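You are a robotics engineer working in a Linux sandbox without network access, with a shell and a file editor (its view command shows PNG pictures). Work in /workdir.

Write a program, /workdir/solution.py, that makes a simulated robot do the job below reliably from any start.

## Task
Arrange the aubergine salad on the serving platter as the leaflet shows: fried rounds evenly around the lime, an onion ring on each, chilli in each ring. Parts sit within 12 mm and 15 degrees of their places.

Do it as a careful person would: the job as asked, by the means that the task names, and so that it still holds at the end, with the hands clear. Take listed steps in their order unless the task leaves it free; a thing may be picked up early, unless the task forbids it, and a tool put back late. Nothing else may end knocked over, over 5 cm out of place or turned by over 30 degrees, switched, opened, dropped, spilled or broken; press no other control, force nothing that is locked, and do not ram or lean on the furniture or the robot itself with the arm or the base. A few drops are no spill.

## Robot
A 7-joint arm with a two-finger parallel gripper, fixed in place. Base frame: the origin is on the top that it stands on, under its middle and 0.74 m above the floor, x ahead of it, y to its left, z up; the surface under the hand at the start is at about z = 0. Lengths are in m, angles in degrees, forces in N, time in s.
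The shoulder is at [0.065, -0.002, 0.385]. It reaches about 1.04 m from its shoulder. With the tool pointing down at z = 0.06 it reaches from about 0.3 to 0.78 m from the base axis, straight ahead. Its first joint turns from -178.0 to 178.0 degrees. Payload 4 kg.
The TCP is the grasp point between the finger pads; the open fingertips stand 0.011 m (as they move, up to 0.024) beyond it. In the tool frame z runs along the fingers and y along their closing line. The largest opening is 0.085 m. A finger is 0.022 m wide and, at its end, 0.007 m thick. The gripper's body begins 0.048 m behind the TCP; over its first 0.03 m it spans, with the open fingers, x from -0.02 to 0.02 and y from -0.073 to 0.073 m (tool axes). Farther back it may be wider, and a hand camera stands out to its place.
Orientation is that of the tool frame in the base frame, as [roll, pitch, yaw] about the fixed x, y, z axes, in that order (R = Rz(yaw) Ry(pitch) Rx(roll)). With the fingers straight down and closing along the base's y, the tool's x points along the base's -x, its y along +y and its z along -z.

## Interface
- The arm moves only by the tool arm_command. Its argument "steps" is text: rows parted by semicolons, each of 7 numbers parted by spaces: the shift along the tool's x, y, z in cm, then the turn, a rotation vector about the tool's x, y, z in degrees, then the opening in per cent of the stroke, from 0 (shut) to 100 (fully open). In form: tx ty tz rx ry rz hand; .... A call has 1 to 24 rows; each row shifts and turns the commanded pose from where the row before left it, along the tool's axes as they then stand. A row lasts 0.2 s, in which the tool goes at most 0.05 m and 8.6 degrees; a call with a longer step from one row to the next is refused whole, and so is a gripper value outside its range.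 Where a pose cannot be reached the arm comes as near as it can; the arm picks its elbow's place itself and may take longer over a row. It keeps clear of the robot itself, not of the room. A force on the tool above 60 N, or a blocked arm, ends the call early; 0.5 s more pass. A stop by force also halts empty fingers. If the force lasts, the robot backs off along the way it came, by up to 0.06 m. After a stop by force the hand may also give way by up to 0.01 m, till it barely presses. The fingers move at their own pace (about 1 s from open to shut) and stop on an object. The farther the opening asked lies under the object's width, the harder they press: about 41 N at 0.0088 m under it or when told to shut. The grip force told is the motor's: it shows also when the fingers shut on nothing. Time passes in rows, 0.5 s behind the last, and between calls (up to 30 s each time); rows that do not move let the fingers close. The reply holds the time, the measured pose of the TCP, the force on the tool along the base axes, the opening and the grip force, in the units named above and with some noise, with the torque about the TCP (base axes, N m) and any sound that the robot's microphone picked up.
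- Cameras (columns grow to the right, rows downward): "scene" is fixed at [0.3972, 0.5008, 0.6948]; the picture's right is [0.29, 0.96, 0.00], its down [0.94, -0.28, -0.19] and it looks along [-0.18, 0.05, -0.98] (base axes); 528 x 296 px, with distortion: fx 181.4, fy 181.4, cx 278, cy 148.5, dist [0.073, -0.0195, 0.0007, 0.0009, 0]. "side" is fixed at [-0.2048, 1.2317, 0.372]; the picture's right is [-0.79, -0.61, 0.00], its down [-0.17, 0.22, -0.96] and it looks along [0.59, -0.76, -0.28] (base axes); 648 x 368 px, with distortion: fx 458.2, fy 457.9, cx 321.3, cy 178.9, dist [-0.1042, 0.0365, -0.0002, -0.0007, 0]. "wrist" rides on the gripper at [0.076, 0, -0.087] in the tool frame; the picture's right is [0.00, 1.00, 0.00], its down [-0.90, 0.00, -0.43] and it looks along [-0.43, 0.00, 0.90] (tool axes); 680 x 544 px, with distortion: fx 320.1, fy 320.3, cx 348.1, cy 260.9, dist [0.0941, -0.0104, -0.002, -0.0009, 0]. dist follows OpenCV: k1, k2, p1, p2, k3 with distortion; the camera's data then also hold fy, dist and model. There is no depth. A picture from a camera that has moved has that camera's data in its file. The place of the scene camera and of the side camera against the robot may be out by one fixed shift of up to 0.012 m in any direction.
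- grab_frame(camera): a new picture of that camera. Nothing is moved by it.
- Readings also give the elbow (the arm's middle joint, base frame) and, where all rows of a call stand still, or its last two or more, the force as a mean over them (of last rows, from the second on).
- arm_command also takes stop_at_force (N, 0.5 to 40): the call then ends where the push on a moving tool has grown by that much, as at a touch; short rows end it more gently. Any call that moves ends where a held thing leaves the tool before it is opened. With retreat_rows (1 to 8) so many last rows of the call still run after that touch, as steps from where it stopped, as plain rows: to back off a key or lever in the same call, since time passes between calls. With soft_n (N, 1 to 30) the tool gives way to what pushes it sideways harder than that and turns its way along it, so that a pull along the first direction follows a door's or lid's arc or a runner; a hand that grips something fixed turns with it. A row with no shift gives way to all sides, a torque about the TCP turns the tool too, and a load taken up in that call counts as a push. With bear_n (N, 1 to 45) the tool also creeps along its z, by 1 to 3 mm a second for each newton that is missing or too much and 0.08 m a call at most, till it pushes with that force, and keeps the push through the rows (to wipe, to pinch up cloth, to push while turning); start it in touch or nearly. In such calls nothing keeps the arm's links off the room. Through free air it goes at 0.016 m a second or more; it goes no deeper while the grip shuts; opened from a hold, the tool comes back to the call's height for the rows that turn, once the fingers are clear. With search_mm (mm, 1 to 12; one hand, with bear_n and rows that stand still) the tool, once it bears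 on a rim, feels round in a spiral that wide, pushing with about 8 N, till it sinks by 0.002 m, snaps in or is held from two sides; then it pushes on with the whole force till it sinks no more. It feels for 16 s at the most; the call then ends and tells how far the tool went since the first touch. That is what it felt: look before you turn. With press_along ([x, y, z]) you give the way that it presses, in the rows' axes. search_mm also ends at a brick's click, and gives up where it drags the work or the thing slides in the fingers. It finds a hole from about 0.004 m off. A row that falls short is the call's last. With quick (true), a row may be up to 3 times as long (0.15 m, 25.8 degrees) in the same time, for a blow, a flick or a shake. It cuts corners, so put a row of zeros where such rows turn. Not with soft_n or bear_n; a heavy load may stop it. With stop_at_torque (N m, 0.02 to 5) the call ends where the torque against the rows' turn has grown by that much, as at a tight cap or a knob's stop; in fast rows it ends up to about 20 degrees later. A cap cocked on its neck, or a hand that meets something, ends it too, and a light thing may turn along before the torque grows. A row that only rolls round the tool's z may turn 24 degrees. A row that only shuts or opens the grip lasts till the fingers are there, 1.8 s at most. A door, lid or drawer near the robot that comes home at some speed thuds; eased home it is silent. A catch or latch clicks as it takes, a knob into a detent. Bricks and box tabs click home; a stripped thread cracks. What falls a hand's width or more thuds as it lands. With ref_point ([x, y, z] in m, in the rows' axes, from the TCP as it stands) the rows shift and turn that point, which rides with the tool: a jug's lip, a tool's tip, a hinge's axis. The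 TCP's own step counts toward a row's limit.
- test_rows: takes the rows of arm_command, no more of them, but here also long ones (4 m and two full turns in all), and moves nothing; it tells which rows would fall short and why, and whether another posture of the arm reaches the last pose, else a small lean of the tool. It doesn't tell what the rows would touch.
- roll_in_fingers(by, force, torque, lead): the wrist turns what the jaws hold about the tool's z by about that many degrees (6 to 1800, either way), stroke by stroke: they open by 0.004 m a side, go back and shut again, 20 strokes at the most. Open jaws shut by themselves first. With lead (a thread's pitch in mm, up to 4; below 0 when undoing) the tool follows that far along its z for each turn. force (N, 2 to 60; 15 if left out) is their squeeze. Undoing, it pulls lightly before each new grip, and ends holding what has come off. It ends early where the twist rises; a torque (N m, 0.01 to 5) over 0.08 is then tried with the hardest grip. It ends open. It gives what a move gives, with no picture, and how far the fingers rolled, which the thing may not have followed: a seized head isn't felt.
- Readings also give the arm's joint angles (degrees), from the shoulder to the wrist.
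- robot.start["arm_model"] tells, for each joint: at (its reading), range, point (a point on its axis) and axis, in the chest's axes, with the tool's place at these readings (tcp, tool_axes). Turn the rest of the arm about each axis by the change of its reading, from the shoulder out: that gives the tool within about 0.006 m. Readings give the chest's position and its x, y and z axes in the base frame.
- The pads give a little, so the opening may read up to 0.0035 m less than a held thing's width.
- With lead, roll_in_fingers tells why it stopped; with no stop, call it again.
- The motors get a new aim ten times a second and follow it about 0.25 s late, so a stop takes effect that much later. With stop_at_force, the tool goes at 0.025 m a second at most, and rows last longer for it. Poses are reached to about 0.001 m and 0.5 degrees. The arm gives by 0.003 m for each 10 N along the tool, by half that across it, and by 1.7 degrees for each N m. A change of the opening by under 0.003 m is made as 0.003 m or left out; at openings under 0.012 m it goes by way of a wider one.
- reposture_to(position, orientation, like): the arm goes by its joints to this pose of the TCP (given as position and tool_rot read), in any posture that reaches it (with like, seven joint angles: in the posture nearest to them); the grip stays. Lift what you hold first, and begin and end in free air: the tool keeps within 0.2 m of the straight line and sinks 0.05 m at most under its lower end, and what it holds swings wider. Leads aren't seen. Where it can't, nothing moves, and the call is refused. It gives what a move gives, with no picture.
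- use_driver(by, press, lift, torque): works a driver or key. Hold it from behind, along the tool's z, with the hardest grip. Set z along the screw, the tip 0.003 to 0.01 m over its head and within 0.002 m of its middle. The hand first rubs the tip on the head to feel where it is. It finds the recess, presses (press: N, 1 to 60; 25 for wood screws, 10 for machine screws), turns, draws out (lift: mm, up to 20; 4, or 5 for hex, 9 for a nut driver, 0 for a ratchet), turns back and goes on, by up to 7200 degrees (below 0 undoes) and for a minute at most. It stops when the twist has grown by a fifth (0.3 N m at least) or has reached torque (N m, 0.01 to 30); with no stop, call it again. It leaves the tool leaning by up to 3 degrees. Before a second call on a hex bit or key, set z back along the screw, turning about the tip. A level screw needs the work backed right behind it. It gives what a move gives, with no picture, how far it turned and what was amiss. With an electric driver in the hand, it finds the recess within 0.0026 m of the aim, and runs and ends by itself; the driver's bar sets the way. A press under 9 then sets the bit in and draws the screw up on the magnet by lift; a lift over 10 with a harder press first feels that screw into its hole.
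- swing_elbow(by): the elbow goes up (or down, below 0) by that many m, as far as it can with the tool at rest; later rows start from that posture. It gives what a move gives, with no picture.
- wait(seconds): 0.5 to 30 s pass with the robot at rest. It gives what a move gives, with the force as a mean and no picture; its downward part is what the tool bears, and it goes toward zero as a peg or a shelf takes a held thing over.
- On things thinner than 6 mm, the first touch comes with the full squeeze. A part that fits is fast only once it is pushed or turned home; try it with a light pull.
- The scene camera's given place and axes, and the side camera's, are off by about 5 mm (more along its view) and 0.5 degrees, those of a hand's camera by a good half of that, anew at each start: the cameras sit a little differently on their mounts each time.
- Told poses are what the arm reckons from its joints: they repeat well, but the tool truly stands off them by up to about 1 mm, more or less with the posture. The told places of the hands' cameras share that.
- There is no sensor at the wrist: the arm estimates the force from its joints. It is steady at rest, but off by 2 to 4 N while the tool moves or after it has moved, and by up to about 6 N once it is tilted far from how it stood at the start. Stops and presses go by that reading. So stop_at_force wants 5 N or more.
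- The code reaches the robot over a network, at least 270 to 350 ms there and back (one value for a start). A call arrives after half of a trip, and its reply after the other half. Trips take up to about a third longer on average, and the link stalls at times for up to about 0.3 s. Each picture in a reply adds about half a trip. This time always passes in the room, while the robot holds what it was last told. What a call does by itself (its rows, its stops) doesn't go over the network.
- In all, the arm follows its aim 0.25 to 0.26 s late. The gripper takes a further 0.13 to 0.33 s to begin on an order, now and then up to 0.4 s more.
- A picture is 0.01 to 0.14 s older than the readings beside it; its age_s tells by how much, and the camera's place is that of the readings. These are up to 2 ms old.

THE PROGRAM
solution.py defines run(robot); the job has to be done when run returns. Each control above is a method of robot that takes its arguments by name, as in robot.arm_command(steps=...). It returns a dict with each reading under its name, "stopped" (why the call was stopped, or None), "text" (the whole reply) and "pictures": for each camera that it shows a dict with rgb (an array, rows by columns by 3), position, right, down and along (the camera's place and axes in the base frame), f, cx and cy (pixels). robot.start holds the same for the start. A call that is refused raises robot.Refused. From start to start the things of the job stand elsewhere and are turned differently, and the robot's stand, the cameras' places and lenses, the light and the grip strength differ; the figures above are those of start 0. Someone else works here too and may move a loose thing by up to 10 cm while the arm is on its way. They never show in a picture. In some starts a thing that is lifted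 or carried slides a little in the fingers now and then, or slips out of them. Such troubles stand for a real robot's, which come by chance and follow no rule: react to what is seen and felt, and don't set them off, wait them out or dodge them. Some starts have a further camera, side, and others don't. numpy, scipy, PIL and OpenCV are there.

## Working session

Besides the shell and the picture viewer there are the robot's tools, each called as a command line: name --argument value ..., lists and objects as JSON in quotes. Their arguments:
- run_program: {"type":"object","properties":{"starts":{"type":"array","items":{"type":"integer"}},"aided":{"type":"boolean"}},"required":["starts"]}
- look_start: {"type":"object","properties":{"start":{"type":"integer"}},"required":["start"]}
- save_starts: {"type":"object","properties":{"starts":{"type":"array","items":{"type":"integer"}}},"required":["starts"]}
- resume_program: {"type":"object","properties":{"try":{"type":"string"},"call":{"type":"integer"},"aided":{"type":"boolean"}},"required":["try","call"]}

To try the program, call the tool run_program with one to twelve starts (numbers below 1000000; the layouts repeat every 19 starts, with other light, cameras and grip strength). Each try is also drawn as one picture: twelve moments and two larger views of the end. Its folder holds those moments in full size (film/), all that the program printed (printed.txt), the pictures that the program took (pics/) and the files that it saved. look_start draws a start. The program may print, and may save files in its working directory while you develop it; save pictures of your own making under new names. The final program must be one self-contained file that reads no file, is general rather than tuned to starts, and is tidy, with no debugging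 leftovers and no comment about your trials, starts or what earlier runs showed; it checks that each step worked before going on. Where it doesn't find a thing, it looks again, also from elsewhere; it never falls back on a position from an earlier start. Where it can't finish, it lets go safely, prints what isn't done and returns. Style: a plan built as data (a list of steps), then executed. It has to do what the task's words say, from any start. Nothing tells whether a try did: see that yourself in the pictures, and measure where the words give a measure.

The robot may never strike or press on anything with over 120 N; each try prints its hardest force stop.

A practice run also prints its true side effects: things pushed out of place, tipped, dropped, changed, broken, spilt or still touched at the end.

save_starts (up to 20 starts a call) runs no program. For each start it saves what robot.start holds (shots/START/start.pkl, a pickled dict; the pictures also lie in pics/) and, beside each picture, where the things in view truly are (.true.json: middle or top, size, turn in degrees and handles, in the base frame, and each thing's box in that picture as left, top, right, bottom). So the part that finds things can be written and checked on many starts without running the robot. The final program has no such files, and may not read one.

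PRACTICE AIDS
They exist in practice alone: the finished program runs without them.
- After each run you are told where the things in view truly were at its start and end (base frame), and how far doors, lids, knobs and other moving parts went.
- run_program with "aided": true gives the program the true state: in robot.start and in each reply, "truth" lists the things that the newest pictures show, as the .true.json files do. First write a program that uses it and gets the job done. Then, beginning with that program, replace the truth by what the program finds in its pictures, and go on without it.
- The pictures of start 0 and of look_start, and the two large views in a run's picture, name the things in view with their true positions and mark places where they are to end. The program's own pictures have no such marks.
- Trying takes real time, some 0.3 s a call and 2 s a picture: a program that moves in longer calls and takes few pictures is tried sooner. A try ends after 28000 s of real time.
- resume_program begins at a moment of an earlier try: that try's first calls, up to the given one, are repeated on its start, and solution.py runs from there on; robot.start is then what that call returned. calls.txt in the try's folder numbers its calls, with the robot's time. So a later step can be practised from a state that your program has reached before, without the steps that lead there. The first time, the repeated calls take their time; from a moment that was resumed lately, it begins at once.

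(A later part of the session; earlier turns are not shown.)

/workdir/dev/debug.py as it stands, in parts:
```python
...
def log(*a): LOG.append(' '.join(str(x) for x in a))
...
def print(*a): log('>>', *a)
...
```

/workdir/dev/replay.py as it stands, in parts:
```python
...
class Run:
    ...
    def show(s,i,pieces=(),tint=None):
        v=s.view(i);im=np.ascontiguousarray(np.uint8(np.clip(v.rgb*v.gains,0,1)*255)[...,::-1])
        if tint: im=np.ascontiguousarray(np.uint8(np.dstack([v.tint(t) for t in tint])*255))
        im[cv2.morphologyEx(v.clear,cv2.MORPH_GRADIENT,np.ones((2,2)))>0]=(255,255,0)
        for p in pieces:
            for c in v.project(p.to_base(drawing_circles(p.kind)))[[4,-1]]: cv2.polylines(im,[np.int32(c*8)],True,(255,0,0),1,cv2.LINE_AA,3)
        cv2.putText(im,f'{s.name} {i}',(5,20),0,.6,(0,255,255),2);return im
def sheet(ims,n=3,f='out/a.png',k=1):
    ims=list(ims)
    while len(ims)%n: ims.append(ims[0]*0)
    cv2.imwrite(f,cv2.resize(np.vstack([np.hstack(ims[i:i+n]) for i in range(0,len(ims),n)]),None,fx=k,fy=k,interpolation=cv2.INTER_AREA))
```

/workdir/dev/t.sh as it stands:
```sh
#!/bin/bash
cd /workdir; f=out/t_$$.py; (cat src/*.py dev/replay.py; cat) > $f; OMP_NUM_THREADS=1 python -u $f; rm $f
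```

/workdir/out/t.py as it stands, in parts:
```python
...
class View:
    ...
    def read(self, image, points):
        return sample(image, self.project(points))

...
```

run_program --starts '[1,2,3,5,7,10,11,17]' --aided true

```text
start 1: the program ran to its end; ended at 854 s after 373 calls; force stops 0; side effects: none; picture: runs/009_start1/film.png
truly, at the start (base frame, m): serving platter middle [0.34, 0.8, 0.011], turned -90.0 degrees; lime half middle [0.406, 0.405, 0.023], turned 98.0 degrees; fried aubergine round middle [0.181, 0.627, 0.016], turned -63.0 degrees; red onion ring middle [0.309, 0.476, 0.017], turned 162.0 degrees; green chilli piece middle [0.046, 0.512, 0.007], turned 8.0 degrees; fried aubergine round middle [0.303, 0.389, 0.019], turned 176.0 degrees; red onion ring middle [0.256, 0.59, 0.017], turned -162.0 degrees; green chilli piece middle [0.077, 0.491, 0.007], turned 7.0 degrees; fried aubergine round middle [0.36, 0.617, 0.019], turned 66.0 degrees; red onion ring middle [0.564, 0.455, 0.005], turned 15.0 degrees; green chilli piece middle [0.42, 0.513, 0.019], turned -143.0 degrees; fried aubergine round middle [0.449, 0.616, 0.019], turned -134.0 degrees; red onion ring middle [0.12, 0.319, 0.005], turned 44.0 degrees; green chilli piece middle [0.145, 0.384, 0.007], turned 125.0 degrees; fried aubergine round middle [0.135, 0.544, 0.007], turned 107.0 degrees; red onion ring middle [0.209, 0.412, 0.017], turned 95.0 degrees
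truly, at the end (base frame, m): serving platter middle [0.34, 0.8, 0.011], turned -90.0 degrees; lime half middle [0.339, 0.801, 0.017], turned -171.0 degrees; fried aubergine round middle [0.293, 0.768, 0.013], turned 167.0 degrees; red onion ring middle [0.294, 0.835, 0.026], turned 175.0 degrees; green chilli piece middle [0.292, 0.836, 0.027], turned -5.0 degrees; fried aubergine round middle [0.357, 0.747, 0.013], turned -83.0 degrees; red onion ring middle [0.357, 0.855, 0.026], turned -163.0 degrees; green chilli piece middle [0.396, 0.802, 0.027], turned -7.0 degrees; fried aubergine round middle [0.397, 0.801, 0.013], turned 30.0 degrees; red onion ring middle [0.397, 0.801, 0.026], turned 38.0 degrees; green chilli piece middle [0.356, 0.856, 0.027], turned -127.0 degrees; fried aubergine round middle [0.358, 0.855, 0.013], turned -120.0 degrees; red onion ring middle [0.294, 0.768, 0.026], turned 140.0 degrees; green chilli piece middle [0.355, 0.75, 0.027], turned 64.0 degrees; fried aubergine round middle [0.293, 0.834, 0.013], turned 129.0 degrees; red onion ring middle [0.358, 0.747, 0.026], turned 25.0 degrees
>> Trying again: stopped in row 11: the held thing left the tool; the commanded pose is now the measured one.
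>> The salad is arranged.
END robot time 853.5 cpu 150 pics 119

start 2: the program ran to its end; ended at 884 s after 377 calls; force stops 0; side effects: none; picture: runs/009_start2/film.png
truly, at the start (base frame, m): serving platter middle [0.761, 0.368, 0.011], turned -135.0 degrees; lime half middle [0.622, -0.042, 0.011], turned -64.0 degrees; fried aubergine round middle [0.556, 0.309, 0.019], turned -45.0 degrees; red onion ring middle [0.419, 0.293, 0.005], turned -123.0 degrees; green chilli piece middle [0.595, 0.276, 0.019], turned -34.0 degrees; fried aubergine round middle [0.512, 0.357, 0.007], turned -122.0 degrees; red onion ring middle [0.712, -0.02, 0.005], turned -121.0 degrees; green chilli piece middle [0.539, 0.083, 0.019], turned -62.0 degrees; fried aubergine round middle [0.685, 0.19, 0.019], turned -159.0 degrees; red onion ring middle [0.563, 0.217, 0.017], turned 29.0 degrees; green chilli piece middle [0.665, 0.03, 0.007], turned 8.0 degrees; fried aubergine round middle [0.588, 0.152, 0.019], turned 141.0 degrees; red onion ring middle [0.462, 0.197, 0.017], turned 118.0 degrees; green chilli piece middle [0.518, 0.147, 0.019], turned 21.0 degrees; fried aubergine round middle [0.509, 0.262, 0.019], turned -121.0 degrees; red onion ring middle [0.403, 0.115, 0.012], turned 174.0 degrees
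truly, at the end (base frame, m): serving platter middle [0.761, 0.368, 0.011], turned -135.0 degrees; lime half middle [0.761, 0.368, 0.017], turned -33.0 degrees; fried aubergine round middle [0.753, 0.425, 0.013], turned -5.0 degrees; red onion ring middle [0.753, 0.426, 0.026], turned -137.0 degrees; green chilli piece middle [0.754, 0.427, 0.027], turned -62.0 degrees; fried aubergine round middle [0.734, 0.319, 0.013], turned -166.0 degrees; red onion ring middle [0.803, 0.327, 0.026], turned -147.0 degrees; green chilli piece middle [0.803, 0.329, 0.027], turned 26.0 degrees; fried aubergine round middle [0.813, 0.394, 0.013], turned -148.0 degrees; red onion ring middle [0.814, 0.394, 0.026], turned 27.0 degrees; green chilli piece middle [0.812, 0.395, 0.027], turned 40.0 degrees; fried aubergine round middle [0.802, 0.328, 0.013], turned 128.0 degrees; red onion ring middle [0.707, 0.377, 0.026], turned 112.0 degrees; green chilli piece middle [0.706, 0.379, 0.027], turned 20.0 degrees; fried aubergine round middle [0.706, 0.377, 0.013], turned -140.0 degrees; red onion ring middle [0.734, 0.319, 0.026], turned 46.0 degrees
>> Trying again: nothing is between the fingers.
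>> The salad is arranged.
END robot time 883.5 cpu 158 pics 120

start 3: the program ran to its end; ended at 792 s after 348 calls; force stops 0; side effects: none; picture: runs/009_start3/film.png
truly, at the start (base frame, m): serving platter middle [0.77, 0.299, 0.011], turned -141.0 degrees; lime half middle [0.565, -0.015, 0.023], turned -64.0 degrees; fried aubergine round middle [0.361, 0.171, 0.007], turned -46.0 degrees; red onion ring middle [0.654, 0.056, 0.017], turned 157.0 degrees; green chilli piece middle [0.637, 0.121, 0.019], turned -97.0 degrees; fried aubergine round middle [0.418, 0.235, 0.007], turned -63.0 degrees; red onion ring middle [0.47, 0.134, 0.017], turned -103.0 degrees; green chilli piece middle [0.625, -0.078, 0.007], turned -152.0 degrees; fried aubergine round middle [0.329, 0.111, 0.009], turned 46.0 degrees; red onion ring middle [0.597, 0.195, 0.017], turned 33.0 degrees; green chilli piece middle [0.397, 0.145, 0.007], turned 47.0 degrees; fried aubergine round middle [0.512, 0.321, 0.007], turned 65.0 degrees; red onion ring middle [0.484, 0.051, 0.017], turned -24.0 degrees; green chilli piece middle [0.67, 0.135, 0.019], turned 177.0 degrees; fried aubergine round middle [0.509, 0.191, 0.019], turned -121.0 degrees; red onion ring middle [0.561, 0.139, 0.017], turned -44.0 degrees
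truly, at the end (base frame, m): serving platter middle [0.77, 0.299, 0.011], turned -141.0 degrees; lime half middle [0.772, 0.3, 0.017], turned -40.0 degrees; fried aubergine round middle [0.718, 0.314, 0.013], turned -30.0 degrees; red onion ring middle [0.825, 0.32, 0.026], turned 133.0 degrees; green chilli piece middle [0.769, 0.357, 0.027], turned -79.0 degrees; fried aubergine round middle [0.806, 0.256, 0.013], turned 180.0 degrees; red onion ring middle [0.718, 0.314, 0.026], turned -105.0 degrees; green chilli piece middle [0.807, 0.258, 0.027], turned -121.0 degrees; fried aubergine round middle [0.739, 0.252, 0.013], turned -16.0 degrees; red onion ring middle [0.769, 0.356, 0.026], turned 39.0 degrees; green chilli piece middle [0.737, 0.249, 0.027], turned -118.0 degrees; fried aubergine round middle [0.824, 0.32, 0.013], turned 2.0 degrees; red onion ring middle [0.739, 0.252, 0.026], turned 36.0 degrees; green chilli piece middle [0.825, 0.321, 0.027], turned -129.0 degrees; fried aubergine round middle [0.768, 0.356, 0.013], turned -88.0 degrees; red onion ring middle [0.806, 0.255, 0.026], turned -41.0 degrees
>> Trying again: nothing is between the fingers.
>> The salad is arranged.
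END robot time 792.0 cpu 134 pics 110

start 5: the program ran to its end; ended at 1022 s after 462 calls; force stops 0; side effects: chilli piece is still touched; picture: runs/009_start5/film.png
truly, at the start (base frame, m): serving platter middle [0.323, 0.788, 0.011], turned -90.0 degrees; lime half middle [0.517, 0.444, 0.011], turned 57.0 degrees; fried aubergine round middle [0.146, 0.596, 0.007], turned 101.0 degrees; red onion ring middle [0.44, 0.531, 0.017], turned 178.0 degrees; green chilli piece middle [0.025, 0.632, 0.007], turned 172.0 degrees; fried aubergine round middle [0.166, 0.388, 0.007], turned -30.0 degrees; red onion ring middle [0.387, 0.477, 0.017], turned -177.0 degrees; green chilli piece middle [0.367, 0.371, 0.007], turned -1.0 degrees; fried aubergine round middle [0.32, 0.607, 0.019], turned -163.0 degrees; red onion ring middle [0.443, 0.407, 0.017], turned -113.0 degrees; green chilli piece middle [0.603, 0.478, 0.007], turned 132.0 degrees; fried aubergine round middle [0.435, 0.611, 0.019], turned -147.0 degrees; red onion ring middle [0.29, 0.415, 0.017], turned -167.0 degrees; green chilli piece middle [0.222, 0.382, 0.019], turned -9.0 degrees; fried aubergine round middle [0.225, 0.515, 0.019], turned -80.0 degrees; red onion ring middle [0.199, 0.313, 0.009], turned 47.0 degrees
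truly, at the end (base frame, m): serving platter middle [0.323, 0.788, 0.011], turned -90.0 degrees; lime half middle [0.322, 0.79, 0.017], turned 65.0 degrees; fried aubergine round middle [0.277, 0.823, 0.013], turned 153.0 degrees; red onion ring middle [0.34, 0.843, 0.026], turned -165.0 degrees; green chilli piece middle [0.379, 0.789, 0.027], turned 176.0 degrees; fried aubergine round middle [0.278, 0.756, 0.013], turned -2.0 degrees; red onion ring middle [0.38, 0.789, 0.026], turned -165.0 degrees; fried aubergine round middle [0.379, 0.789, 0.013], turned 149.0 degrees; red onion ring middle [0.341, 0.735, 0.026], turned -101.0 degrees; green chilli piece middle [0.339, 0.843, 0.027], turned 163.0 degrees; fried aubergine round middle [0.34, 0.843, 0.013], turned -135.0 degrees; red onion ring middle [0.25, 0.463, 0.017], turned -170.0 degrees; green chilli piece middle [0.339, 0.737, 0.027], turned -31.0 degrees; fried aubergine round middle [0.341, 0.736, 0.013], turned -62.0 degrees; red onion ring middle [0.278, 0.757, 0.026], turned 36.0 degrees; green chilli piece middle [0.407, 0.477, 0.142], turned -41.0 degrees
>> Trying again: the arm fell short.
>> Trying again: the arm fell short.
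>> Trying again: the arm fell short.
>> Trying again: the arm fell short.
>> Trying again: the arm fell short.
>> Stopping: it found no way there; nothing moved. Not done: onion ring at 234 degrees, chilli piece at 234 degrees, chilli piece at 306 degrees.
END robot time 1021.8 cpu 185 pics 157

start 7: the program ran to its end; ended at 745 s after 334 calls; force stops 0; side effects: none; picture: runs/009_start7/film.png
truly, at the start (base frame, m): serving platter middle [0.817, 0.333, 0.011], turned 138.0 degrees; lime half middle [0.631, -0.051, 0.015], turned -34.0 degrees; fried aubergine round middle [0.448, 0.101, 0.019], turned 124.0 degrees; red onion ring middle [0.655, 0.097, 0.017], turned -13.0 degrees; green chilli piece middle [0.537, 0.073, 0.019], turned -103.0 degrees; fried aubergine round middle [0.653, 0.251, 0.019], turned 34.0 degrees; red onion ring middle [0.457, 0.272, 0.005], turned -46.0 degrees; green chilli piece middle [0.717, -0.123, 0.007], turned 137.0 degrees; fried aubergine round middle [0.69, 0.174, 0.019], turned 97.0 degrees; red onion ring middle [0.607, 0.299, 0.017], turned -107.0 degrees; green chilli piece middle [0.659, 0.398, 0.007], turned -114.0 degrees; fried aubergine round middle [0.74, 0.125, 0.019], turned 168.0 degrees; red onion ring middle [0.374, 0.069, 0.009], turned 79.0 degrees; green chilli piece middle [0.448, 0.019, 0.007], turned 70.0 degrees; fried aubergine round middle [0.384, 0.186, 0.007], turned 118.0 degrees; red onion ring middle [0.595, 0.147, 0.017], turned -3.0 degrees
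truly, at the end (base frame, m): serving platter middle [0.817, 0.333, 0.011], turned 138.0 degrees; lime half middle [0.814, 0.333, 0.017], turned 32.0 degrees; fried aubergine round middle [0.767, 0.356, 0.013], turned 17.0 degrees; red onion ring middle [0.872, 0.344, 0.026], turned -14.0 degrees; green chilli piece middle [0.766, 0.358, 0.027], turned -73.0 degrees; fried aubergine round middle [0.846, 0.284, 0.013], turned 31.0 degrees; red onion ring middle [0.767, 0.356, 0.026], turned -52.0 degrees; green chilli piece middle [0.847, 0.286, 0.027], turned -156.0 degrees; fried aubergine round middle [0.823, 0.39, 0.013], turned 118.0 degrees; red onion ring middle [0.824, 0.39, 0.026], turned -70.0 degrees; green chilli piece middle [0.874, 0.344, 0.027], turned -115.0 degrees; fried aubergine round middle [0.872, 0.344, 0.013], turned -140.0 degrees; red onion ring middle [0.78, 0.292, 0.026], turned 10.0 degrees; fried aubergine round middle [0.78, 0.292, 0.013], turned 50.0 degrees; red onion ring middle [0.847, 0.283, 0.026], turned -51.0 degrees; green chilli piece middle [0.824, 0.391, 0.027], turned 106.0 degrees
>> The salad is arranged.
END robot time 745.2 cpu 132 pics 104

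start 10: the program ran to its end; ended at 770 s after 327 calls; force stops 0; side effects: none; picture: runs/009_start10/film.png
truly, at the start (base frame, m): serving platter middle [0.851, 0.366, 0.011], turned -131.0 degrees; lime half middle [0.635, 0.02, 0.023], turned -45.0 degrees; fried aubergine round middle [0.706, 0.249, 0.019], turned -87.0 degrees; red onion ring middle [0.358, 0.183, 0.009], turned 48.0 degrees; green chilli piece middle [0.559, 0.07, 0.019], turned -41.0 degrees; fried aubergine round middle [0.658, 0.171, 0.019], turned 44.0 degrees; red onion ring middle [0.523, 0.115, 0.017], turned 97.0 degrees; green chilli piece middle [0.665, 0.103, 0.019], turned 179.0 degrees; fried aubergine round middle [0.57, 0.251, 0.019], turned -158.0 degrees; red onion ring middle [0.708, 0.125, 0.017], turned -64.0 degrees; green chilli piece middle [0.805, 0.151, 0.019], turned 139.0 degrees; fried aubergine round middle [0.689, -0.049, 0.007], turned -172.0 degrees; red onion ring middle [0.558, 0.467, 0.005], turned 179.0 degrees; green chilli piece middle [0.449, 0.089, 0.007], turned -99.0 degrees; fried aubergine round middle [0.64, 0.412, 0.007], turned -107.0 degrees; red onion ring middle [0.708, 0.036, 0.014], turned -138.0 degrees
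truly, at the end (base frame, m): serving platter middle [0.851, 0.366, 0.011], turned -131.0 degrees; lime half middle [0.851, 0.366, 0.017], turned 47.0 degrees; fried aubergine round middle [0.894, 0.328, 0.013], turned -146.0 degrees; red onion ring middle [0.796, 0.371, 0.026], turned 55.0 degrees; green chilli piece middle [0.831, 0.313, 0.027], turned -21.0 degrees; fried aubergine round middle [0.796, 0.371, 0.013], turned 47.0 degrees; red onion ring middle [0.831, 0.314, 0.026], turned 104.0 degrees; green chilli piece middle [0.838, 0.424, 0.027], turned -155.0 degrees; fried aubergine round middle [0.838, 0.422, 0.013], turned -128.0 degrees; red onion ring middle [0.839, 0.423, 0.026], turned -7.0 degrees; green chilli piece middle [0.899, 0.397, 0.027], turned 153.0 degrees; fried aubergine round middle [0.831, 0.315, 0.013], turned -84.0 degrees; red onion ring middle [0.895, 0.329, 0.026], turned 159.0 degrees; green chilli piece middle [0.796, 0.371, 0.027], turned -158.0 degrees; fried aubergine round middle [0.9, 0.395, 0.013], turned -118.0 degrees; red onion ring middle [0.9, 0.396, 0.026], turned -65.0 degrees
>> The salad is arranged.
END robot time 770.3 cpu 139 pics 104

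start 11: the program ran to its end; ended at 1640 s after 720 calls; force stops 0; side effects: none; picture: runs/009_start11/film.png
truly, at the start (base frame, m): serving platter middle [0.839, 0.481, 0.011], turned -67.0 degrees; lime half middle [0.634, 0.053, 0.023], turned 47.0 degrees; fried aubergine round middle [0.438, 0.203, 0.007], turned 78.0 degrees; red onion ring middle [0.472, 0.117, 0.009], turned -50.0 degrees; green chilli piece middle [0.809, -0.017, 0.007], turned 142.0 degrees; fried aubergine round middle [0.711, 0.294, 0.019], turned 26.0 degrees; red onion ring middle [0.752, 0.147, 0.017], turned -131.0 degrees; green chilli piece middle [0.492, 0.176, 0.007], turned -115.0 degrees; fried aubergine round middle [0.504, 0.305, 0.007], turned -108.0 degrees; red onion ring middle [0.724, -0.015, 0.005], turned -176.0 degrees; green chilli piece middle [0.588, 0.39, 0.007], turned -46.0 degrees; fried aubergine round middle [0.744, 0.228, 0.019], turned -138.0 degrees; red onion ring middle [0.539, 0.2, 0.017], turned 79.0 degrees; green chilli piece middle [0.631, 0.145, 0.019], turned 107.0 degrees; fried aubergine round middle [0.615, 0.297, 0.019], turned -121.0 degrees; red onion ring middle [0.605, 0.183, 0.017], turned -51.0 degrees
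truly, at the end (base frame, m): serving platter middle [0.839, 0.481, 0.011], turned -67.0 degrees; lime half middle [0.838, 0.483, 0.017], turned -176.0 degrees; fried aubergine round middle [0.878, 0.437, 0.013], turned 136.0 degrees; red onion ring middle [0.81, 0.433, 0.026], turned -56.0 degrees; green chilli piece middle [0.876, 0.438, 0.027], turned -173.0 degrees; fried aubergine round middle [0.784, 0.495, 0.013], turned 16.0 degrees; red onion ring middle [0.892, 0.504, 0.026], turned -113.0 degrees; green chilli piece middle [0.783, 0.498, 0.027], turned -154.0 degrees; fried aubergine round middle [0.809, 0.433, 0.013], turned -92.0 degrees; red onion ring middle [0.879, 0.436, 0.026], turned 174.0 degrees; green chilli piece middle [0.835, 0.539, 0.027], turned -42.0 degrees; fried aubergine round middle [0.835, 0.537, 0.013], turned -101.0 degrees; red onion ring middle [0.785, 0.494, 0.026], turned 90.0 degrees; green chilli piece middle [0.892, 0.506, 0.027], turned 125.0 degrees; fried aubergine round middle [0.891, 0.503, 0.013], turned -117.0 degrees; red onion ring middle [0.836, 0.538, 0.026], turned -26.0 degrees
>> Trying again: nothing is between the fingers.
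>> Trying again: the piece didn't get down to its place.
>> Trying again: the piece didn't get down to its place.
>> The salad is arranged.
END robot time 1639.7 cpu 295 pics 230

start 17: the program ran to its end; ended at 1995 s after 871 calls; force stops 0; side effects: none; picture: runs/009_start17/film.png
truly, at the start (base frame, m): serving platter middle [0.665, 0.184, 0.011], turned -135.0 degrees; lime half middle [0.458, -0.157, 0.023], turned -45.0 degrees; fried aubergine round middle [0.391, 0.057, 0.019], turned 64.0 degrees; red onion ring middle [0.333, -0.022, 0.017], turned -93.0 degrees; green chilli piece middle [0.509, -0.311, 0.007], turned -108.0 degrees; fried aubergine round middle [0.535, 0.048, 0.019], turned -136.0 degrees; red onion ring middle [0.593, -0.272, 0.005], turned 14.0 degrees; green chilli piece middle [0.446, 0.036, 0.019], turned -57.0 degrees; fried aubergine round middle [0.344, 0.159, 0.007], turned -49.0 degrees; red onion ring middle [0.573, -0.037, 0.017], turned 69.0 degrees; green chilli piece middle [0.305, -0.081, 0.007], turned -132.0 degrees; fried aubergine round middle [0.545, -0.151, 0.013], turned -164.0 degrees; red onion ring middle [0.256, 0.187, 0.005], turned -44.0 degrees; green chilli piece middle [0.314, -0.11, 0.007], turned 82.0 degrees; fried aubergine round middle [0.474, 0.231, 0.007], turned -145.0 degrees; red onion ring middle [0.417, -0.04, 0.017], turned 91.0 degrees
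truly, at the end (base frame, m): serving platter middle [0.665, 0.184, 0.011], turned -135.0 degrees; lime half middle [0.665, 0.184, 0.017], turned -7.0 degrees; fried aubergine round middle [0.656, 0.24, 0.013], turned 138.0 degrees; red onion ring middle [0.639, 0.133, 0.026], turned -75.0 degrees; green chilli piece middle [0.656, 0.243, 0.027], turned -57.0 degrees; fried aubergine round middle [0.718, 0.21, 0.013], turned -115.0 degrees; red onion ring middle [0.657, 0.241, 0.026], turned 21.0 degrees; green chilli piece middle [0.706, 0.144, 0.027], turned -58.0 degrees; fried aubergine round middle [0.638, 0.134, 0.013], turned -36.0 degrees; red onion ring middle [0.719, 0.21, 0.026], turned 90.0 degrees; green chilli piece middle [0.305, -0.081, 0.007], turned -132.0 degrees; fried aubergine round middle [0.61, 0.193, 0.013], turned -135.0 degrees; red onion ring middle [0.61, 0.194, 0.026], turned -68.0 degrees; green chilli piece middle [0.314, -0.11, 0.007], turned 82.0 degrees; fried aubergine round middle [0.707, 0.141, 0.013], turned 140.0 degrees; red onion ring middle [0.706, 0.142, 0.026], turned 112.0 degrees
> Trying again: the arm fell short.
>> Trying again: the arm fell short.
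>> Trying again: the arm fell short.
>> Trying again: the arm fell short.
>> Trying again: the arm fell short.
>> Trying again: the arm fell short.
>> Trying again: the arm fell short.
>> Trying again: the arm fell short.
>> Trying again: the arm fell short.
>> Trying again: the arm fell short.
>> Trying again: the arm fell short.
>> Trying again: the arm fell short.
>> Trying again: the arm fell short.
>> Trying again: the arm fell short.
>> Trying again: the arm fell short.
>> Stopping: too many moves have failed. Not done: chilli piece at 18 degrees, chilli piece at 306 degrees.
END robot time 1995.1 cpu 528 pics 318
```

```bash
cd /workdir; f(){ grep -v -e '^    lower' -e '^    held' runs/$1/log.txt | awk '/joints/{if(++n>1)next} !/joints/{n=0} 1' | sed -E 's/\[[ 0-9.]+\]\[[ 0-9.]+\]//g' | cut -c1-190; }; f 009_start5 | sed -n '/onion ring at 306/,$p'; echo; f 009_start17 | sed -n '/chilli piece at 18/,$p' | head -14
```

```text
[228 t498] onion ring at 306 degrees: onion[-131, -200, 9]t0 direct cost 9.6 lean 10 tw 25 z 31.7
    u23 [80, 81] gone onion[-52, 244, 30]t5 new onion[-52, 244, 26]t0
[247 t540] chilli piece at 162 degrees: chilli[273, -34, 6]t0 direct cost 8.8 lean 35 tw 0 z 28.9
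    u25 [86, 87] gone chilli[10, 330, 37]t0 new chilli[9, 331, 27]t0
[266 t590] chilli piece at 90 degrees: chilli[-304, 119, 6]t0 direct cost 8.8 lean 25 tw -49 z 29.5
    u27 [92, 93] gone chilli[50, 276, 38]t0 new chilli[49, 276, 27]t0
[285 t637] chilli piece at 234 degrees: chilli[-72, 84, 19]t0 direct cost 8.8 lean 25 tw 49 z 41.5
    u29 [98, 99] gone chilli[-53, 310, 38]t0 new chilli[-55, 312, 27]t0
[304 t682] chilli piece at 18 degrees: chilli[-107, -130, 19]t0 direct cost 9.1 lean 15 tw 25 z 41.2
    u31 [104, 105] gone chilli[11, 222, 38]t0 new chilli[9, 224, 27]t0
[323 t726] chilli piece at 306 degrees: chilli[36, -141, 7]t90 ASIDE cost 19.0 lean -30 tw 26 z 30.5
    u32 [106, 107] gone chilli[36, -141, 7]t90 new chilli[37, -142, 10]t90
    !! 335 arm_command stopped in row 13: the force on the tool changed by as much as was asked; the commanded pose now lies on the row's line, as far along as the tool got None [1.6, 0.1, 3
    u33 [110, 111] gone chilli[0, -90, 22]t90 new chilli[5, -93, 19]t90
[346 t781] chilli piece at 306 degrees: chilli[5, -93, 19]t90 ASIDE cost 7.8 lean 45 tw -112 z 39.6
    u35 [114, 115] gone chilli[5, -93, 19]t90 new chilli[4, -91, 20]t90
    joints 357 [71.6, 84.7, 57.3, 38.4, 131.0, -107.8, -161.2] [0.1999, 0.3958, 0.4182]
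    u36 [118, 119] gone chilli[-1, -90, 28]t15 new chilli[-4, -102, 19]t90
    u37 [120, 121] gone chilli[-55, 312, 27]t0 new chilli[-55, 312, 27]t18
    u38 [122, 123] gone onion[-51, 244, 26]t0 new
    joints 377 [102.0, 58.7, 93.6, 97.1, 118.7, -64.6, -173.0] [-0.0041, 0.357, 0.5979]
>> Trying again: the arm fell short.
    joints 387 [124.4, 104.6, 89.0, 115.3, 34.7, -77.9, -109.9] [-0.1589, 0.3411, 0.2718]
    u39 [129, 130] gone new onion[-51, 244, 26]t0
    joints 391 [110.6, 100.7, 91.8, 92.2, 41.4, -66.7, -119.5] [-0.074, 0.3898, 0.3]
    u40 [131, 132] gone chilli[-55, 312, 28]t19 new chilli[-54, 312, 27]t0
[394 t886] chilli piece at 306 degrees: chilli[-4, -102, 19]t90 ASIDE cost 7.8 lean 45 tw -113 z 39.6
    joints 395 [96.4, 84.9, 92.0, 66.3, 93.0, -84.3, -175.6] [0.0251, 0.4178, 0.4162]
>> Trying again: the arm fell short.
    joints 397 [115.3, 103.3, 84.9, 124.7, 32.6, -81.4, -103.3] [-0.1039, 0.374, 0.282]
    u42 [135, 136] gone chilli[-54, 312, 27]t0 new chilli[-55, 312, 28]t17
[404 t906] chilli piece at 234 degrees: onion[-52, 310, 26]t0 ASIDE cost 2.9 lean 30 tw 12 z 48.9
    joints 405 [100.0, 93.0, 91.2, 72.3, 55.1, -74.9, -113.4] [-0.0008, 0.416, 0.3572]
    u43 [137, 138] gone chilli[-55, 312, 28]t17 new chilli[-54, 311, 27]t0
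    joints 410 [90.2, 96.0, 94.3, 38.3, 64.9, -63.4, -142.1] [0.0711, 0.4181, 0.3349]
    u46 [145, 146] gone onion[-51, 244, 26]t0 new
    joints 432 [112.6, 71.8, 117.1, 113.9, 94.8, -97.5, -111.4] [-0.0811, 0.3759, 0.5109]
>> Trying again: the arm fell short.
    joints 440 [106.3, 84.6, 77.8, 136.5, 79.5, -112.5, -8.3] [-0.048, 0.4051, 0.4179]
    u48 [152, 153] gone new onion[-51, 244, 26]t0
[447 t993] onion ring at 234 degrees: chilli[-54, 311, 27]t0 ASIDE cost 2.8 lean 25 tw 0 z 50.5
    joints 451 [87.7, 87.6, 75.9, 28.1, 96.7, -61.4, -163.1] [0.0871, 0.42, 0.3958]
>> Trying again: the arm fell short.
    joints 459 [101.5, 87.9, 87.9, 94.0, 90.2, -67.0, -175.3] [-0.0118, 0.4151, 0.394]
>> Trying again: the arm fell short.
    joints 461 [101.9, 84.7, 98.5, 93.8, 94.1, -77.4, -175.3] [-0.0141, 0.4131, 0.418]
>> Stopping: it found no way there; nothing moved. Not done: onion ring at 234 degrees, chilli piece at 234 degrees, chilli piece at 306 degrees.
END robot time 1021.8 cpu 185 pics 157

[339 t785] chilli piece at 18 degrees: chilli[-57, -154, 6]t0 direct cost 8.8 lean 45 tw -137 z 32.9
    joints 340 [72.0, 80.0, 78.1, 112.3, 92.5, -46.0, -175.6] [0.198, 0.3919, 0.452]
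>> Trying again: the arm fell short.
    joints 342 [74.4, 86.7, 85.5, 137.6, 61.0, -71.3, -112.8] [0.184, 0.4019, 0.403]
[349 t809] chilli piece at 18 degrees: chilli[-57, -154, 6]t0 direct cost 8.8 lean 45 tw -137 z 32.9
    joints 350 [71.9, 81.0, 79.3, 112.0, 92.0, -47.8, -175.1] [0.1998, 0.393, 0.4442]
>> Trying again: the arm fell short.
    joints 352 [63.1, 87.7, 86.5, 139.8, 58.7, -86.2, -88.2] [0.2599, 0.3698, 0.395]
[359 t832] chilli piece at 18 degrees: chilli[-57, -154, 6]t0 direct cost 8.8 lean 45 tw -137 z 32.9
    joints 360 [73.0, 86.9, 85.7, 112.0, 88.8, -55.9, -174.9] [0.194, 0.3991, 0.4011]
>> Trying again: the arm fell short.
    joints 362 [74.5, 90.0, 88.6, 138.4, 61.7, -75.8, -114.4] [0.184, 0.4021, 0.3791]
[369 t854] chilli piece at 18 degrees: chilli[-57, -154, 6]t0 direct cost 8.8 lean 45 tw -137 z 32.9
    joints 370 [72.2, 81.9, 80.5, 112.1, 91.5, -49.1, -174.9] [0.198, 0.3941, 0.4382]
```

```bash
cd /workdir && cat > dev/lg.sh <<'E'
#!/bin/bash
# prints only the moves of a run in which something unusual happened
python - "$@" <<'P'
import sys,re
for d in sys.argv[1:]:
    t=open(f'/workdir/runs/{d}/log.txt').read();print('==',d)
    for b in re.split(r'\n(?=\[\d+ t)',t)[1:]:
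        L=b.split('\n');ups=[l for l in L if l.startswith('    u')]
        cnt=lambda l:[len(re.findall(r'[a-z]\[',x)) for x in l.split(' new')]
        if 'ASIDE' in b or '!!' in b or 'Trying' in b or 'SURVEY' in b or 'Stopping' in b or 'Trace' in b or 'joints' in b or any(len(set(cnt(l)))>1 for l in ups):
            last=''
            for l in L:
                if l.startswith(('    held','END','>> The s')) or not l or ('joints' in l and 'joints' in last):continue
                last=l;l=re.sub(r'\[[ 0-9.]+\]\[[ 0-9.]+\]','',l);l=re.sub(r'; the commanded.*?(None|\[)',r' \1',l).replace('the force on the tool changed by as much as was asked','touch').replace('arm_command ','')
                if l.startswith('    lower'):l=l.split(' err')[0]
                print(l[:170].replace('    ',' ').replace(', ',','))
P
E
chmod +x dev/lg.sh; dev/lg.sh 009_start1 009_start2 009_start3 009_start11 | grep -v lower; dev/t.sh <<'E'
R=Run('009_start5')
sheet([R.show(122),R.show(123),R.show(122,tint=('onion','onion face','fried')),R.show(123,tint=('onion','onion face','fried'))],n=2,k=.9)
E
```

```text
== 009_start1
[37 t98] fried round at 162 degrees: fried[120,105,20]t0 direct cost 2.5 lean 40 tw 0 z 38.1
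 joints 51 [72.1,86.1,5.7,31.1,-9.6,22.9,5.1] [0.1942,0.398,0.413]
 joints 52 [72.1,86.1,5.7,31.1,-9.6,22.9,5.0] [0.1942,0.398,0.413]
[58 t141] fried round at 90 degrees: fried[30,105,20]t0 direct cost 3.6 lean 25 tw 25 z 38.9
 joints 68 [75.7,85.9,30.9,19.0,-19.6,49.9,-23.9] [0.169,0.4051,0.4109]
 joints 71 [74.7,90.4,31.0,14.9,-19.2,49.3,-25.4] [0.177,0.404,0.379]
 u6 [24,25] gone fried[67,287,17]t5 new fried[68,289,14]t0
[77 t180] fried round at 234 degrees: fried[-194,31,8]t0 direct cost 4.0 lean 35 tw 0 z 26.6
 u7 [26,27] gone fried[-149,115,17]t17 chilli[-185,-51,7]t90 new fried[-150,113,19]t23 chilli[-185,-52,7]t90
 joints 87 [60.7,86.7,-36.7,25.9,15.9,43.0,40.3] [0.271,0.3631,0.4129]
 joints 90 [57.1,89.4,-40.5,31.9,14.5,33.5,46.2] [0.294,0.3491,0.3931]
 u8 [30,31] gone fried[-35,321,18]t5 new fried[-37,322,14]t0
[117 t263] fried round at 306 degrees: fried[-150,113,19]t23 direct cost 3.1 lean 10 tw 107 z 37.9
 u11 [38,39] gone fried[-150,113,19]t23 new fried[-148,115,17]t22
 !! 125 stopped in row 2: the held thing left the tool None [-0.3,-0.5,1.8]
 u12 [42,43] gone fried[-36,255,17]t2 new fried[-37,255,14]t0
[272 t612] chilli piece at 234 degrees: chilli[-283,-1,6]t0 direct cost 9.1 lean 30 tw 0 z 29.3
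 joints 284 [66.6,85.9,-40.8,29.0,51.5,43.0,-16.4] [0.233,0.3821,0.419]
 joints 285 [66.6,85.9,-40.8,29.0,51.5,43.0,-16.4] [0.233,0.3821,0.419]
 u28 [90,91] gone chilli[-37,322,36]t0 new chilli[-38,324,27]t0
[291 t660] chilli piece at 18 degrees: chilli[-185,-129,6]t0 direct cost 9.4 lean 20 tw 96 z 29.4
 !! 301 stopped in row 11: the held thing left the tool None [0.2,-0.8,-0.9]
>> Trying again: stopped in row 11: the held thing left the tool; the commanded pose is now the measured one.
 u30 [95,96] gone fried[-37,255,14]t0 new fried[-36,263,14]t0 chilli[-71,97,19]t0
 u31 [97,98] gone fried[-36,263,14]t0 new fried[-37,255,14]t0
[329 t747] chilli piece at 306 degrees: chilli[-184,-50,8]t90 ASIDE cost 8.0 lean 45 tw -82 z 28.6
 u35 [109,110] gone chilli[-20,-79,24]t15 new chilli[-20,-79,19]t0
== 009_start2
[254 t581] chilli piece at 162 degrees: onion[18,341,26]t0 ASIDE cost 2.8 lean 30 tw 0 z 48.9
 u26 [82,83] gone chilli[15,342,28]t13 new chilli[15,341,27]t0
 !! 261 stopped in row 2: the held thing left the tool None [2.8,-3.0,1.0]
 !! 263 stopped in row 2: the held thing left the tool None [2.9,-3.0,1.0]
>> Trying again: nothing is between the fingers.
[333 t771] chilli piece at 18 degrees: chilli[-153,-118,7]t90 ASIDE cost 12.6 lean 50 tw -139 z 27.4
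 u36 [110,111] gone chilli[20,-40,22]t5 new chilli[19,-41,19]t0
== 009_start3
[18 t40] lime half in the middle: lime[81,-73,23]t0 direct cost 1.9 lean 10 tw 0 z 44.7
 !! 25 stopped in row 2: the held thing left the tool None [-0.6,-1.2,0.7]
[96 t219] fried round at 306 degrees: fried[-196,-86,8]t0 direct cost 2.6 lean 5 tw -32 z 25.2
 u9 [32,33] gone fried[-177,-151,8]t0 chilli[-151,-78,8]t89 new fried[-177,-150,14]t21 chilli[-151,-79,9]t67
 !! 103 stopped in row 2: the held thing left the tool None [-0.5,-0.7,-0.4]
 u10 [36,37] gone fried[-46,266,17]t5 new fried[-44,267,14]t0
[213 t464] onion ring at 18 degrees: onion[-23,-85,17]t0 direct cost 2.2 lean 5 tw 0 z 38.4
 !! 221 stopped in row 7: the held thing left the tool None [-0.8,-1.0,-0.4]
>> Trying again: nothing is between the fingers.
 u22 [70,71] gone new onion[-23,-84,17]t0
[325 t729] chilli piece at 18 degrees: chilli[-152,-79,7]t90 direct cost 19.6 lean 60 tw -125 z 24.5
 joints 329 [96.3,84.8,51.3,101.4,-10.1,47.6,-117.1] [0.0219,0.4179,0.418]
 u34 [104,105] gone chilli[-152,-79,7]t90 new chilli[-152,-79,7]t90
 joints 331 [107.8,86.4,49.5,119.6,-7.5,20.1,-114.1] [-0.0611,0.4019,0.406]
 joints 333 [107.7,91.1,47.3,116.4,-9.9,19.9,-116.2] [-0.061,0.4029,0.3721]
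 u35 [108,109] gone chilli[14,238,40]t5 new chilli[15,234,27]t0
== 009_start11
[18 t40] lime half in the middle: lime[82,-128,23]t0 direct cost 3.8 lean 35 tw -125 z 45.3
 joints 31 [32.0,87.0,1.3,27.3,-2.0,25.8,0.7] [0.419,0.218,0.4069]
 joints 32 [32.0,87.0,1.3,27.3,-2.0,25.8,0.7] [0.419,0.218,0.4069]
[38 t102] fried round at 90 degrees: fried[-105,33,20]t0 direct cost 5.5 lean 50 tw 0 z 36.8
 joints 50 [31.6,91.2,2.7,23.6,-6.2,10.3,4.0] [0.4208,0.216,0.3761]
 joints 53 [31.7,96.2,3.8,18.2,-6.5,10.4,2.5] [0.4191,0.215,0.3391]
 u4 [18,19] gone fried[-55,373,17]t5 new fried[-54,374,14]t0
[59 t149] fried round at 162 degrees: fried[-34,98,20]t0 direct cost 7.8 lean 45 tw 0 z 37.5
>> Trying again: nothing is between the fingers.
 u6 [22,23] gone fried[-35,98,20]t0 new fried[-88,71,20]t0
[81 t192] fried round at 162 degrees: fried[36,75,20]t0 direct cost 7.8 lean 45 tw 0 z 37.5
 joints 91 [18.3,94.5,-52.7,27.3,21.7,19.2,42.3] [0.461,0.1242,0.3569]
 joints 94 [19.4,99.4,-56.7,22.4,21.2,19.3,48.4] [0.455,0.131,0.3208]
 u9 [30,31] gone fried[-119,358,21]t10 new fried[-119,359,14]t0
[100 t235] fried round at 18 degrees: fried[-164,-160,8]t0 direct cost 10.1 lean 35 tw -104 z 28.1
 joints 110 [39.6,88.7,32.7,21.8,-8.0,32.3,-36.2] [0.3879,0.2631,0.391]
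 joints 113 [38.4,92.9,33.3,17.1,-7.9,33.0,-38.5] [0.393,0.2561,0.36]
 u11 [36,37] gone fried[-18,316,24]t10 new fried[-17,317,14]t0
[119 t279] fried round at 234 degrees: fried[-88,71,20]t0 direct cost 2.7 lean 30 tw 0 z 38.8
 joints 131 [43.7,86.7,22.3,26.7,-5.9,36.7,-30.3] [0.3681,0.286,0.407]
 joints 132 [44.0,86.4,22.6,27.9,-5.7,35.5,-30.7] [0.366,0.288,0.409]
 u13 [42,43] gone fried[-126,291,17]t5 new fried[-125,292,14]t0
[157 t356] onion ring at 90 degrees: onion[98,22,17]t0 direct cost 5.7 lean 50 tw 0 z 37.5
 !! 164 stopped in row 2: the held thing left the tool None [1.7,3.7,3.4]
 !! 166 stopped in row 2: the held thing left the tool None [1.7,3.8,3.4]
 joints 171 [30.4,89.5,-3.2,24.7,7.9,10.9,-4.9] [0.425,0.209,0.389]
 joints 174 [30.2,94.2,-4.9,20.1,8.0,10.8,-3.0] [0.4261,0.206,0.3538]
 u17 [54,55] gone onion[-54,374,29]t5 new onion[-53,374,26]t0
[180 t407] onion ring at 162 degrees: onion[-31,-55,17]t0 direct cost 3.7 lean 45 tw -16 z 38.4
 u18 [56,57] gone chilli[-106,-141,6]t0 new chilli[-106,-142,9]t26
 joints 190 [33.0,87.1,-9.5,22.8,14.2,25.4,-5.5] [0.4149,0.225,0.4069]
 joints 193 [33.1,91.5,-10.2,19.2,13.8,24.5,-3.8] [0.415,0.225,0.3749]
[199 t450] onion ring at 18 degrees: onion[193,-110,5]t0 direct cost 3.5 lean 45 tw 30 z 26.4
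 !! 211 stopped in row 10: touch None [0.7,2.9,1.0]
>> Trying again: the piece didn't get down to its place.
[226 t511] onion ring at 18 degrees: onion[-20,-99,19]t5 direct cost 5.3 lean 40 tw -0 z 40.2
 u23 [71,72] gone chilli[-106,-142,9]t26 new chilli[-106,-142,6]t0
 joints 236 [42.7,90.1,54.5,23.0,-37.0,34.2,-27.5] [0.3749,0.279,0.3791]
 joints 239 [41.0,94.0,55.6,18.0,-36.0,34.8,-31.1] [0.3823,0.2689,0.3501]
[264 t594] onion ring at 306 degrees: onion[-79,-197,9]t0 direct cost 11.3 lean 10 tw -12 z 31.1
 !! 276 stopped in row 7: touch None [0.3,2.0,0.4]
>> Trying again: the piece didn't get down to its place.
[291 t653] onion ring at 306 degrees: onion[-100,-89,18]t0 direct cost 3.9 lean 35 tw -0 z 39.6
 joints 303 [44.0,87.6,38.9,24.6,-18.1,44.3,-40.5] [0.367,0.287,0.398]
 joints 304 [44.0,87.6,38.9,24.6,-18.1,44.3,-40.5] [0.3669,0.2871,0.3991]
[310 t693] chilli piece at 90 degrees: chilli[-105,-141,6]t0 direct cost 11.4 lean 50 tw 40 z 30.2
 joints 321 [32.8,88.1,7.8,26.3,-18.3,11.6,11.0] [0.4161,0.2228,0.3979]
 joints 324 [32.7,92.4,8.2,22.9,-18.4,9.9,10.3] [0.417,0.2219,0.3671]
 u33 [102,103] gone chilli[-53,374,33]t0 new chilli[-57,376,27]t0
[330 t747] chilli piece at 162 degrees: chilli[-189,79,6]t0 direct cost 9.7 lean 45 tw 0 z 27.6
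 joints 342 [36.0,89.3,7.6,21.7,-11.5,24.2,4.1] [0.404,0.243,0.3888]
 joints 343 [36.0,89.3,7.6,21.7,-11.5,24.2,4.1] [0.404,0.243,0.3888]
 u35 [108,109] gone chilli[-57,376,27]t0 chilli[-119,358,37]t0 new chilli[-57,376,29]t16 chilli[-121,360,27]t0
 u36 [110,111] gone onion[-124,292,26]t0 new
SURVEY u37 pics..119 [1,5,3,5] platter r 0.916 ['chilli[-56,376,29]t16']
[369 t835] onion ring at 18 degrees: onion[-53,375,26]t0 ASIDE cost 5.8 lean 55 tw 0 z 45.5
 joints 373 [27.4,90.8,-20.8,24.4,44.3,12.2,-24.3] [0.436,0.188,0.3809]
 u38 [120,121] gone fried[-18,318,14]t0 new fried[-14,317,14]t0 onion[-124,291,26]t0 onion[-16,317,26]t0
 joints 375 [27.8,95.6,-22.5,19.7,43.6,12.0,-21.5] [0.4329,0.19,0.347]
 joints 376 [27.8,95.5,-22.5,19.7,43.6,12.0,-21.5] [0.4329,0.19,0.347]
 !! 378 stopped in row 2: the held thing left the tool None [1.0,2.9,3.0]
 joints 378 [27.8,95.5,-22.5,19.8,43.6,11.9,-21.6] [0.4329,0.19,0.347]
 u39 [124,125] gone onion[-100,-90,22]t10 new onion[-100,-91,17]t0
 u40 [126,127] gone chilli[-56,376,29]t17 new chilli[-56,375,27]t0
[396 t904] onion ring at 90 degrees: chilli[-56,375,27]t0 ASIDE cost 6.7 lean 55 tw 0 z 46.5
 joints 400 [28.2,90.0,-16.2,25.8,39.8,10.8,-24.4] [0.4339,0.194,0.3872]
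 joints 403 [27.9,94.6,-20.0,21.2,39.4,11.2,-19.7] [0.4329,0.1909,0.353]
 u42 [132,133] gone chilli[-30,-110,20]t10 new chilli[-34,-109,19]t0
[419 t953] onion ring at 90 degrees: onion[-100,-91,17]t0 direct cost 6.5 lean 50 tw 0 z 37.5
 !! 428 stopped in row 2: the held thing left the tool None [0.6,3.0,1.1]
 joints 433 [24.8,92.5,-37.9,24.5,70.6,16.0,-33.7] [0.4451,0.17,0.3701]
 joints 436 [25.8,97.0,-40.0,19.5,68.7,15.3,-29.1] [0.4401,0.176,0.3379]
[442 t1006] chilli piece at 90 degrees: chilli[-37,6,19]t0 direct cost 11.6 lean 65 tw 0 z 37.8
 joints 448 [53.8,88.4,38.9,118.1,-5.6,-77.5,-46.5] [0.314,0.335,0.3931]
 joints 449 [53.5,88.4,38.7,118.0,-5.5,-77.9,-46.8] [0.3161,0.334,0.3919]
 joints 455 [32.3,91.2,4.8,30.3,52.1,-2.0,-56.9] [0.418,0.22,0.3748]
 u47 [146,147] gone chilli[-54,374,35]t5 new chilli[-57,376,29]t18
 joints 462 [-3.5,91.5,-65.8,53.1,47.9,23.4,35.9] [0.479,-0.0351,0.38]
[465 t1065] chilli piece at 90 degrees: onion[-53,374,26]t0 ASIDE cost 5.9 lean 55 tw 0 z 45.5
 joints 469 [26.9,91.1,-23.2,23.9,46.5,13.2,-23.9] [0.438,0.1849,0.379]
 joints 472 [27.7,96.0,-25.1,18.6,45.6,13.2,-20.8] [0.433,0.1901,0.3431]
 u50 [154,155] gone onion[-100,-80,21]t10 new onion[-100,-81,17]t0
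 u51 [156,157] gone chilli[-58,375,29]t18 new chilli[-57,375,27]t0
 joints 493 [-1.1,86.7,-52.4,53.6,19.3,18.8,53.4] [0.4799,-0.016,0.414]
[496 t1128] onion ring at 90 degrees: chilli[-57,375,27]t0 ASIDE cost 7.0 lean 55 tw 0 z 46.5
 joints 500 [30.2,89.2,-4.9,25.8,10.2,10.2,-5.2] [0.426,0.2069,0.3908]
 joints 503 [30.8,93.4,-3.5,22.2,9.8,9.6,-6.5] [0.424,0.211,0.3599]
 u54 [164,165] gone chilli[-110,1,20]t5 new chilli[-113,0,19]t0
[519 t1175] onion ring at 90 degrees: onion[-100,-81,17]t0 direct cost 6.4 lean 50 tw 0 z 37.5
 joints 533 [30.5,89.5,-2.5,24.7,4.8,11.1,-2.5] [0.4251,0.2093,0.3889]
 joints 536 [30.6,94.1,-2.4,20.3,4.7,10.5,-2.3] [0.424,0.209,0.3551]
[542 t1224] chilli piece at 90 degrees: chilli[-112,0,19]t0 direct cost 12.1 lean 50 tw 0 z 38.6
 joints 552 [30.7,88.0,-2.7,26.8,8.6,10.6,-6.1] [0.424,0.2099,0.4]
 joints 555 [30.3,91.8,-4.2,24.4,8.7,8.5,-4.6] [0.426,0.208,0.372]
 u59 [178,179] gone chilli[-53,374,39]t6 new chilli[-57,376,29]t18
[565 t1282] chilli piece at 90 degrees: onion[-53,374,26]t0 ASIDE cost 6.5 lean 55 tw 0 z 45.5
 joints 569 [30.6,89.4,-1.6,25.6,3.7,9.7,-2.1] [0.425,0.21,0.3902]
 joints 572 [30.7,94.7,-2.2,19.2,3.6,11.2,-1.6] [0.423,0.2091,0.351]
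 u62 [186,187] gone onion[-100,-70,21]t10 new onion[-100,-71,17]t0
 u63 [188,189] gone chilli[-56,376,29]t15 new chilli[-56,375,27]t0
 joints 593 [-0.6,85.9,-50.6,53.3,15.5,19.1,55.1] [0.4791,-0.012,0.4199]
[596 t1344] onion ring at 90 degrees: chilli[-56,375,27]t0 ASIDE cost 7.6 lean 55 tw 0 z 46.5
 joints 600 [30.9,88.8,-1.6,26.4,4.7,9.8,-2.8] [0.4241,0.2119,0.3939]
 u65 [192,193] gone lime[-78,322,17]t0 new lime[-76,325,17]t0
 joints 602 [30.7,94.4,-2.8,20.1,4.6,10.4,-1.9] [0.423,0.21,0.353]
 joints 603 [30.7,94.4,-2.8,20.1,4.6,10.4,-1.9] [0.424,0.2102,0.3531]
 !! 608 stopped in row 13: touch None [-1.0,2.5,2.7]
 u67 [198,199] gone lime[-76,325,17]t0 new lime[-78,322,17]t0
[619 t1391] onion ring at 90 degrees: onion[-100,-71,17]t0 direct cost 6.3 lean 50 tw 0 z 37.5
 joints 633 [31.6,89.0,3.9,26.2,-10.8,10.2,7.2] [0.4208,0.2158,0.392]
 joints 636 [32.0,93.6,5.2,21.2,-10.9,10.1,5.8] [0.419,0.2179,0.3581]
 u69 [204,205] gone onion[-55,375,30]t5 new onion[-55,375,26]t0
[642 t1441] chilli piece at 90 degrees: chilli[15,-64,19]t0 direct cost 12.1 lean 50 tw 0 z 38.6
 joints 652 [32.1,87.7,4.2,27.4,-10.6,10.1,6.6] [0.4191,0.2191,0.4012]
 joints 655 [32.0,92.3,4.6,22.7,-10.6,10.1,6.1] [0.4189,0.218,0.3679]
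 u71 [210,211] gone chilli[-54,375,38]t5 new chilli[-57,376,27]t0
[661 t1489] chilli piece at 18 degrees: chilli[255,-52,6]t0 direct cost 11.8 lean 45 tw 14 z 27.6
 joints 671 [17.8,87.3,-25.1,23.0,-1.1,32.0,38.4] [0.4621,0.123,0.408]
 joints 674 [17.9,91.2,-26.4,20.8,-1.5,30.4,41.4] [0.4622,0.1241,0.379]
 u73 [216,217] gone chilli[-16,317,37]t0 new chilli[-19,317,27]t0
[699 t1585] chilli piece at 306 degrees: chilli[-232,-69,6]t0 direct cost 10.5 lean 35 tw 0 z 28.9
 joints 709 [14.1,85.9,-49.2,27.3,31.3,45.4,34.8] [0.469,0.095,0.419]
 joints 712 [14.7,89.4,-49.2,25.5,30.8,43.7,37.2] [0.4689,0.0991,0.394]
 u77 [228,229] gone chilli[-64,266,37]t0 new chilli[-64,265,27]t0
```

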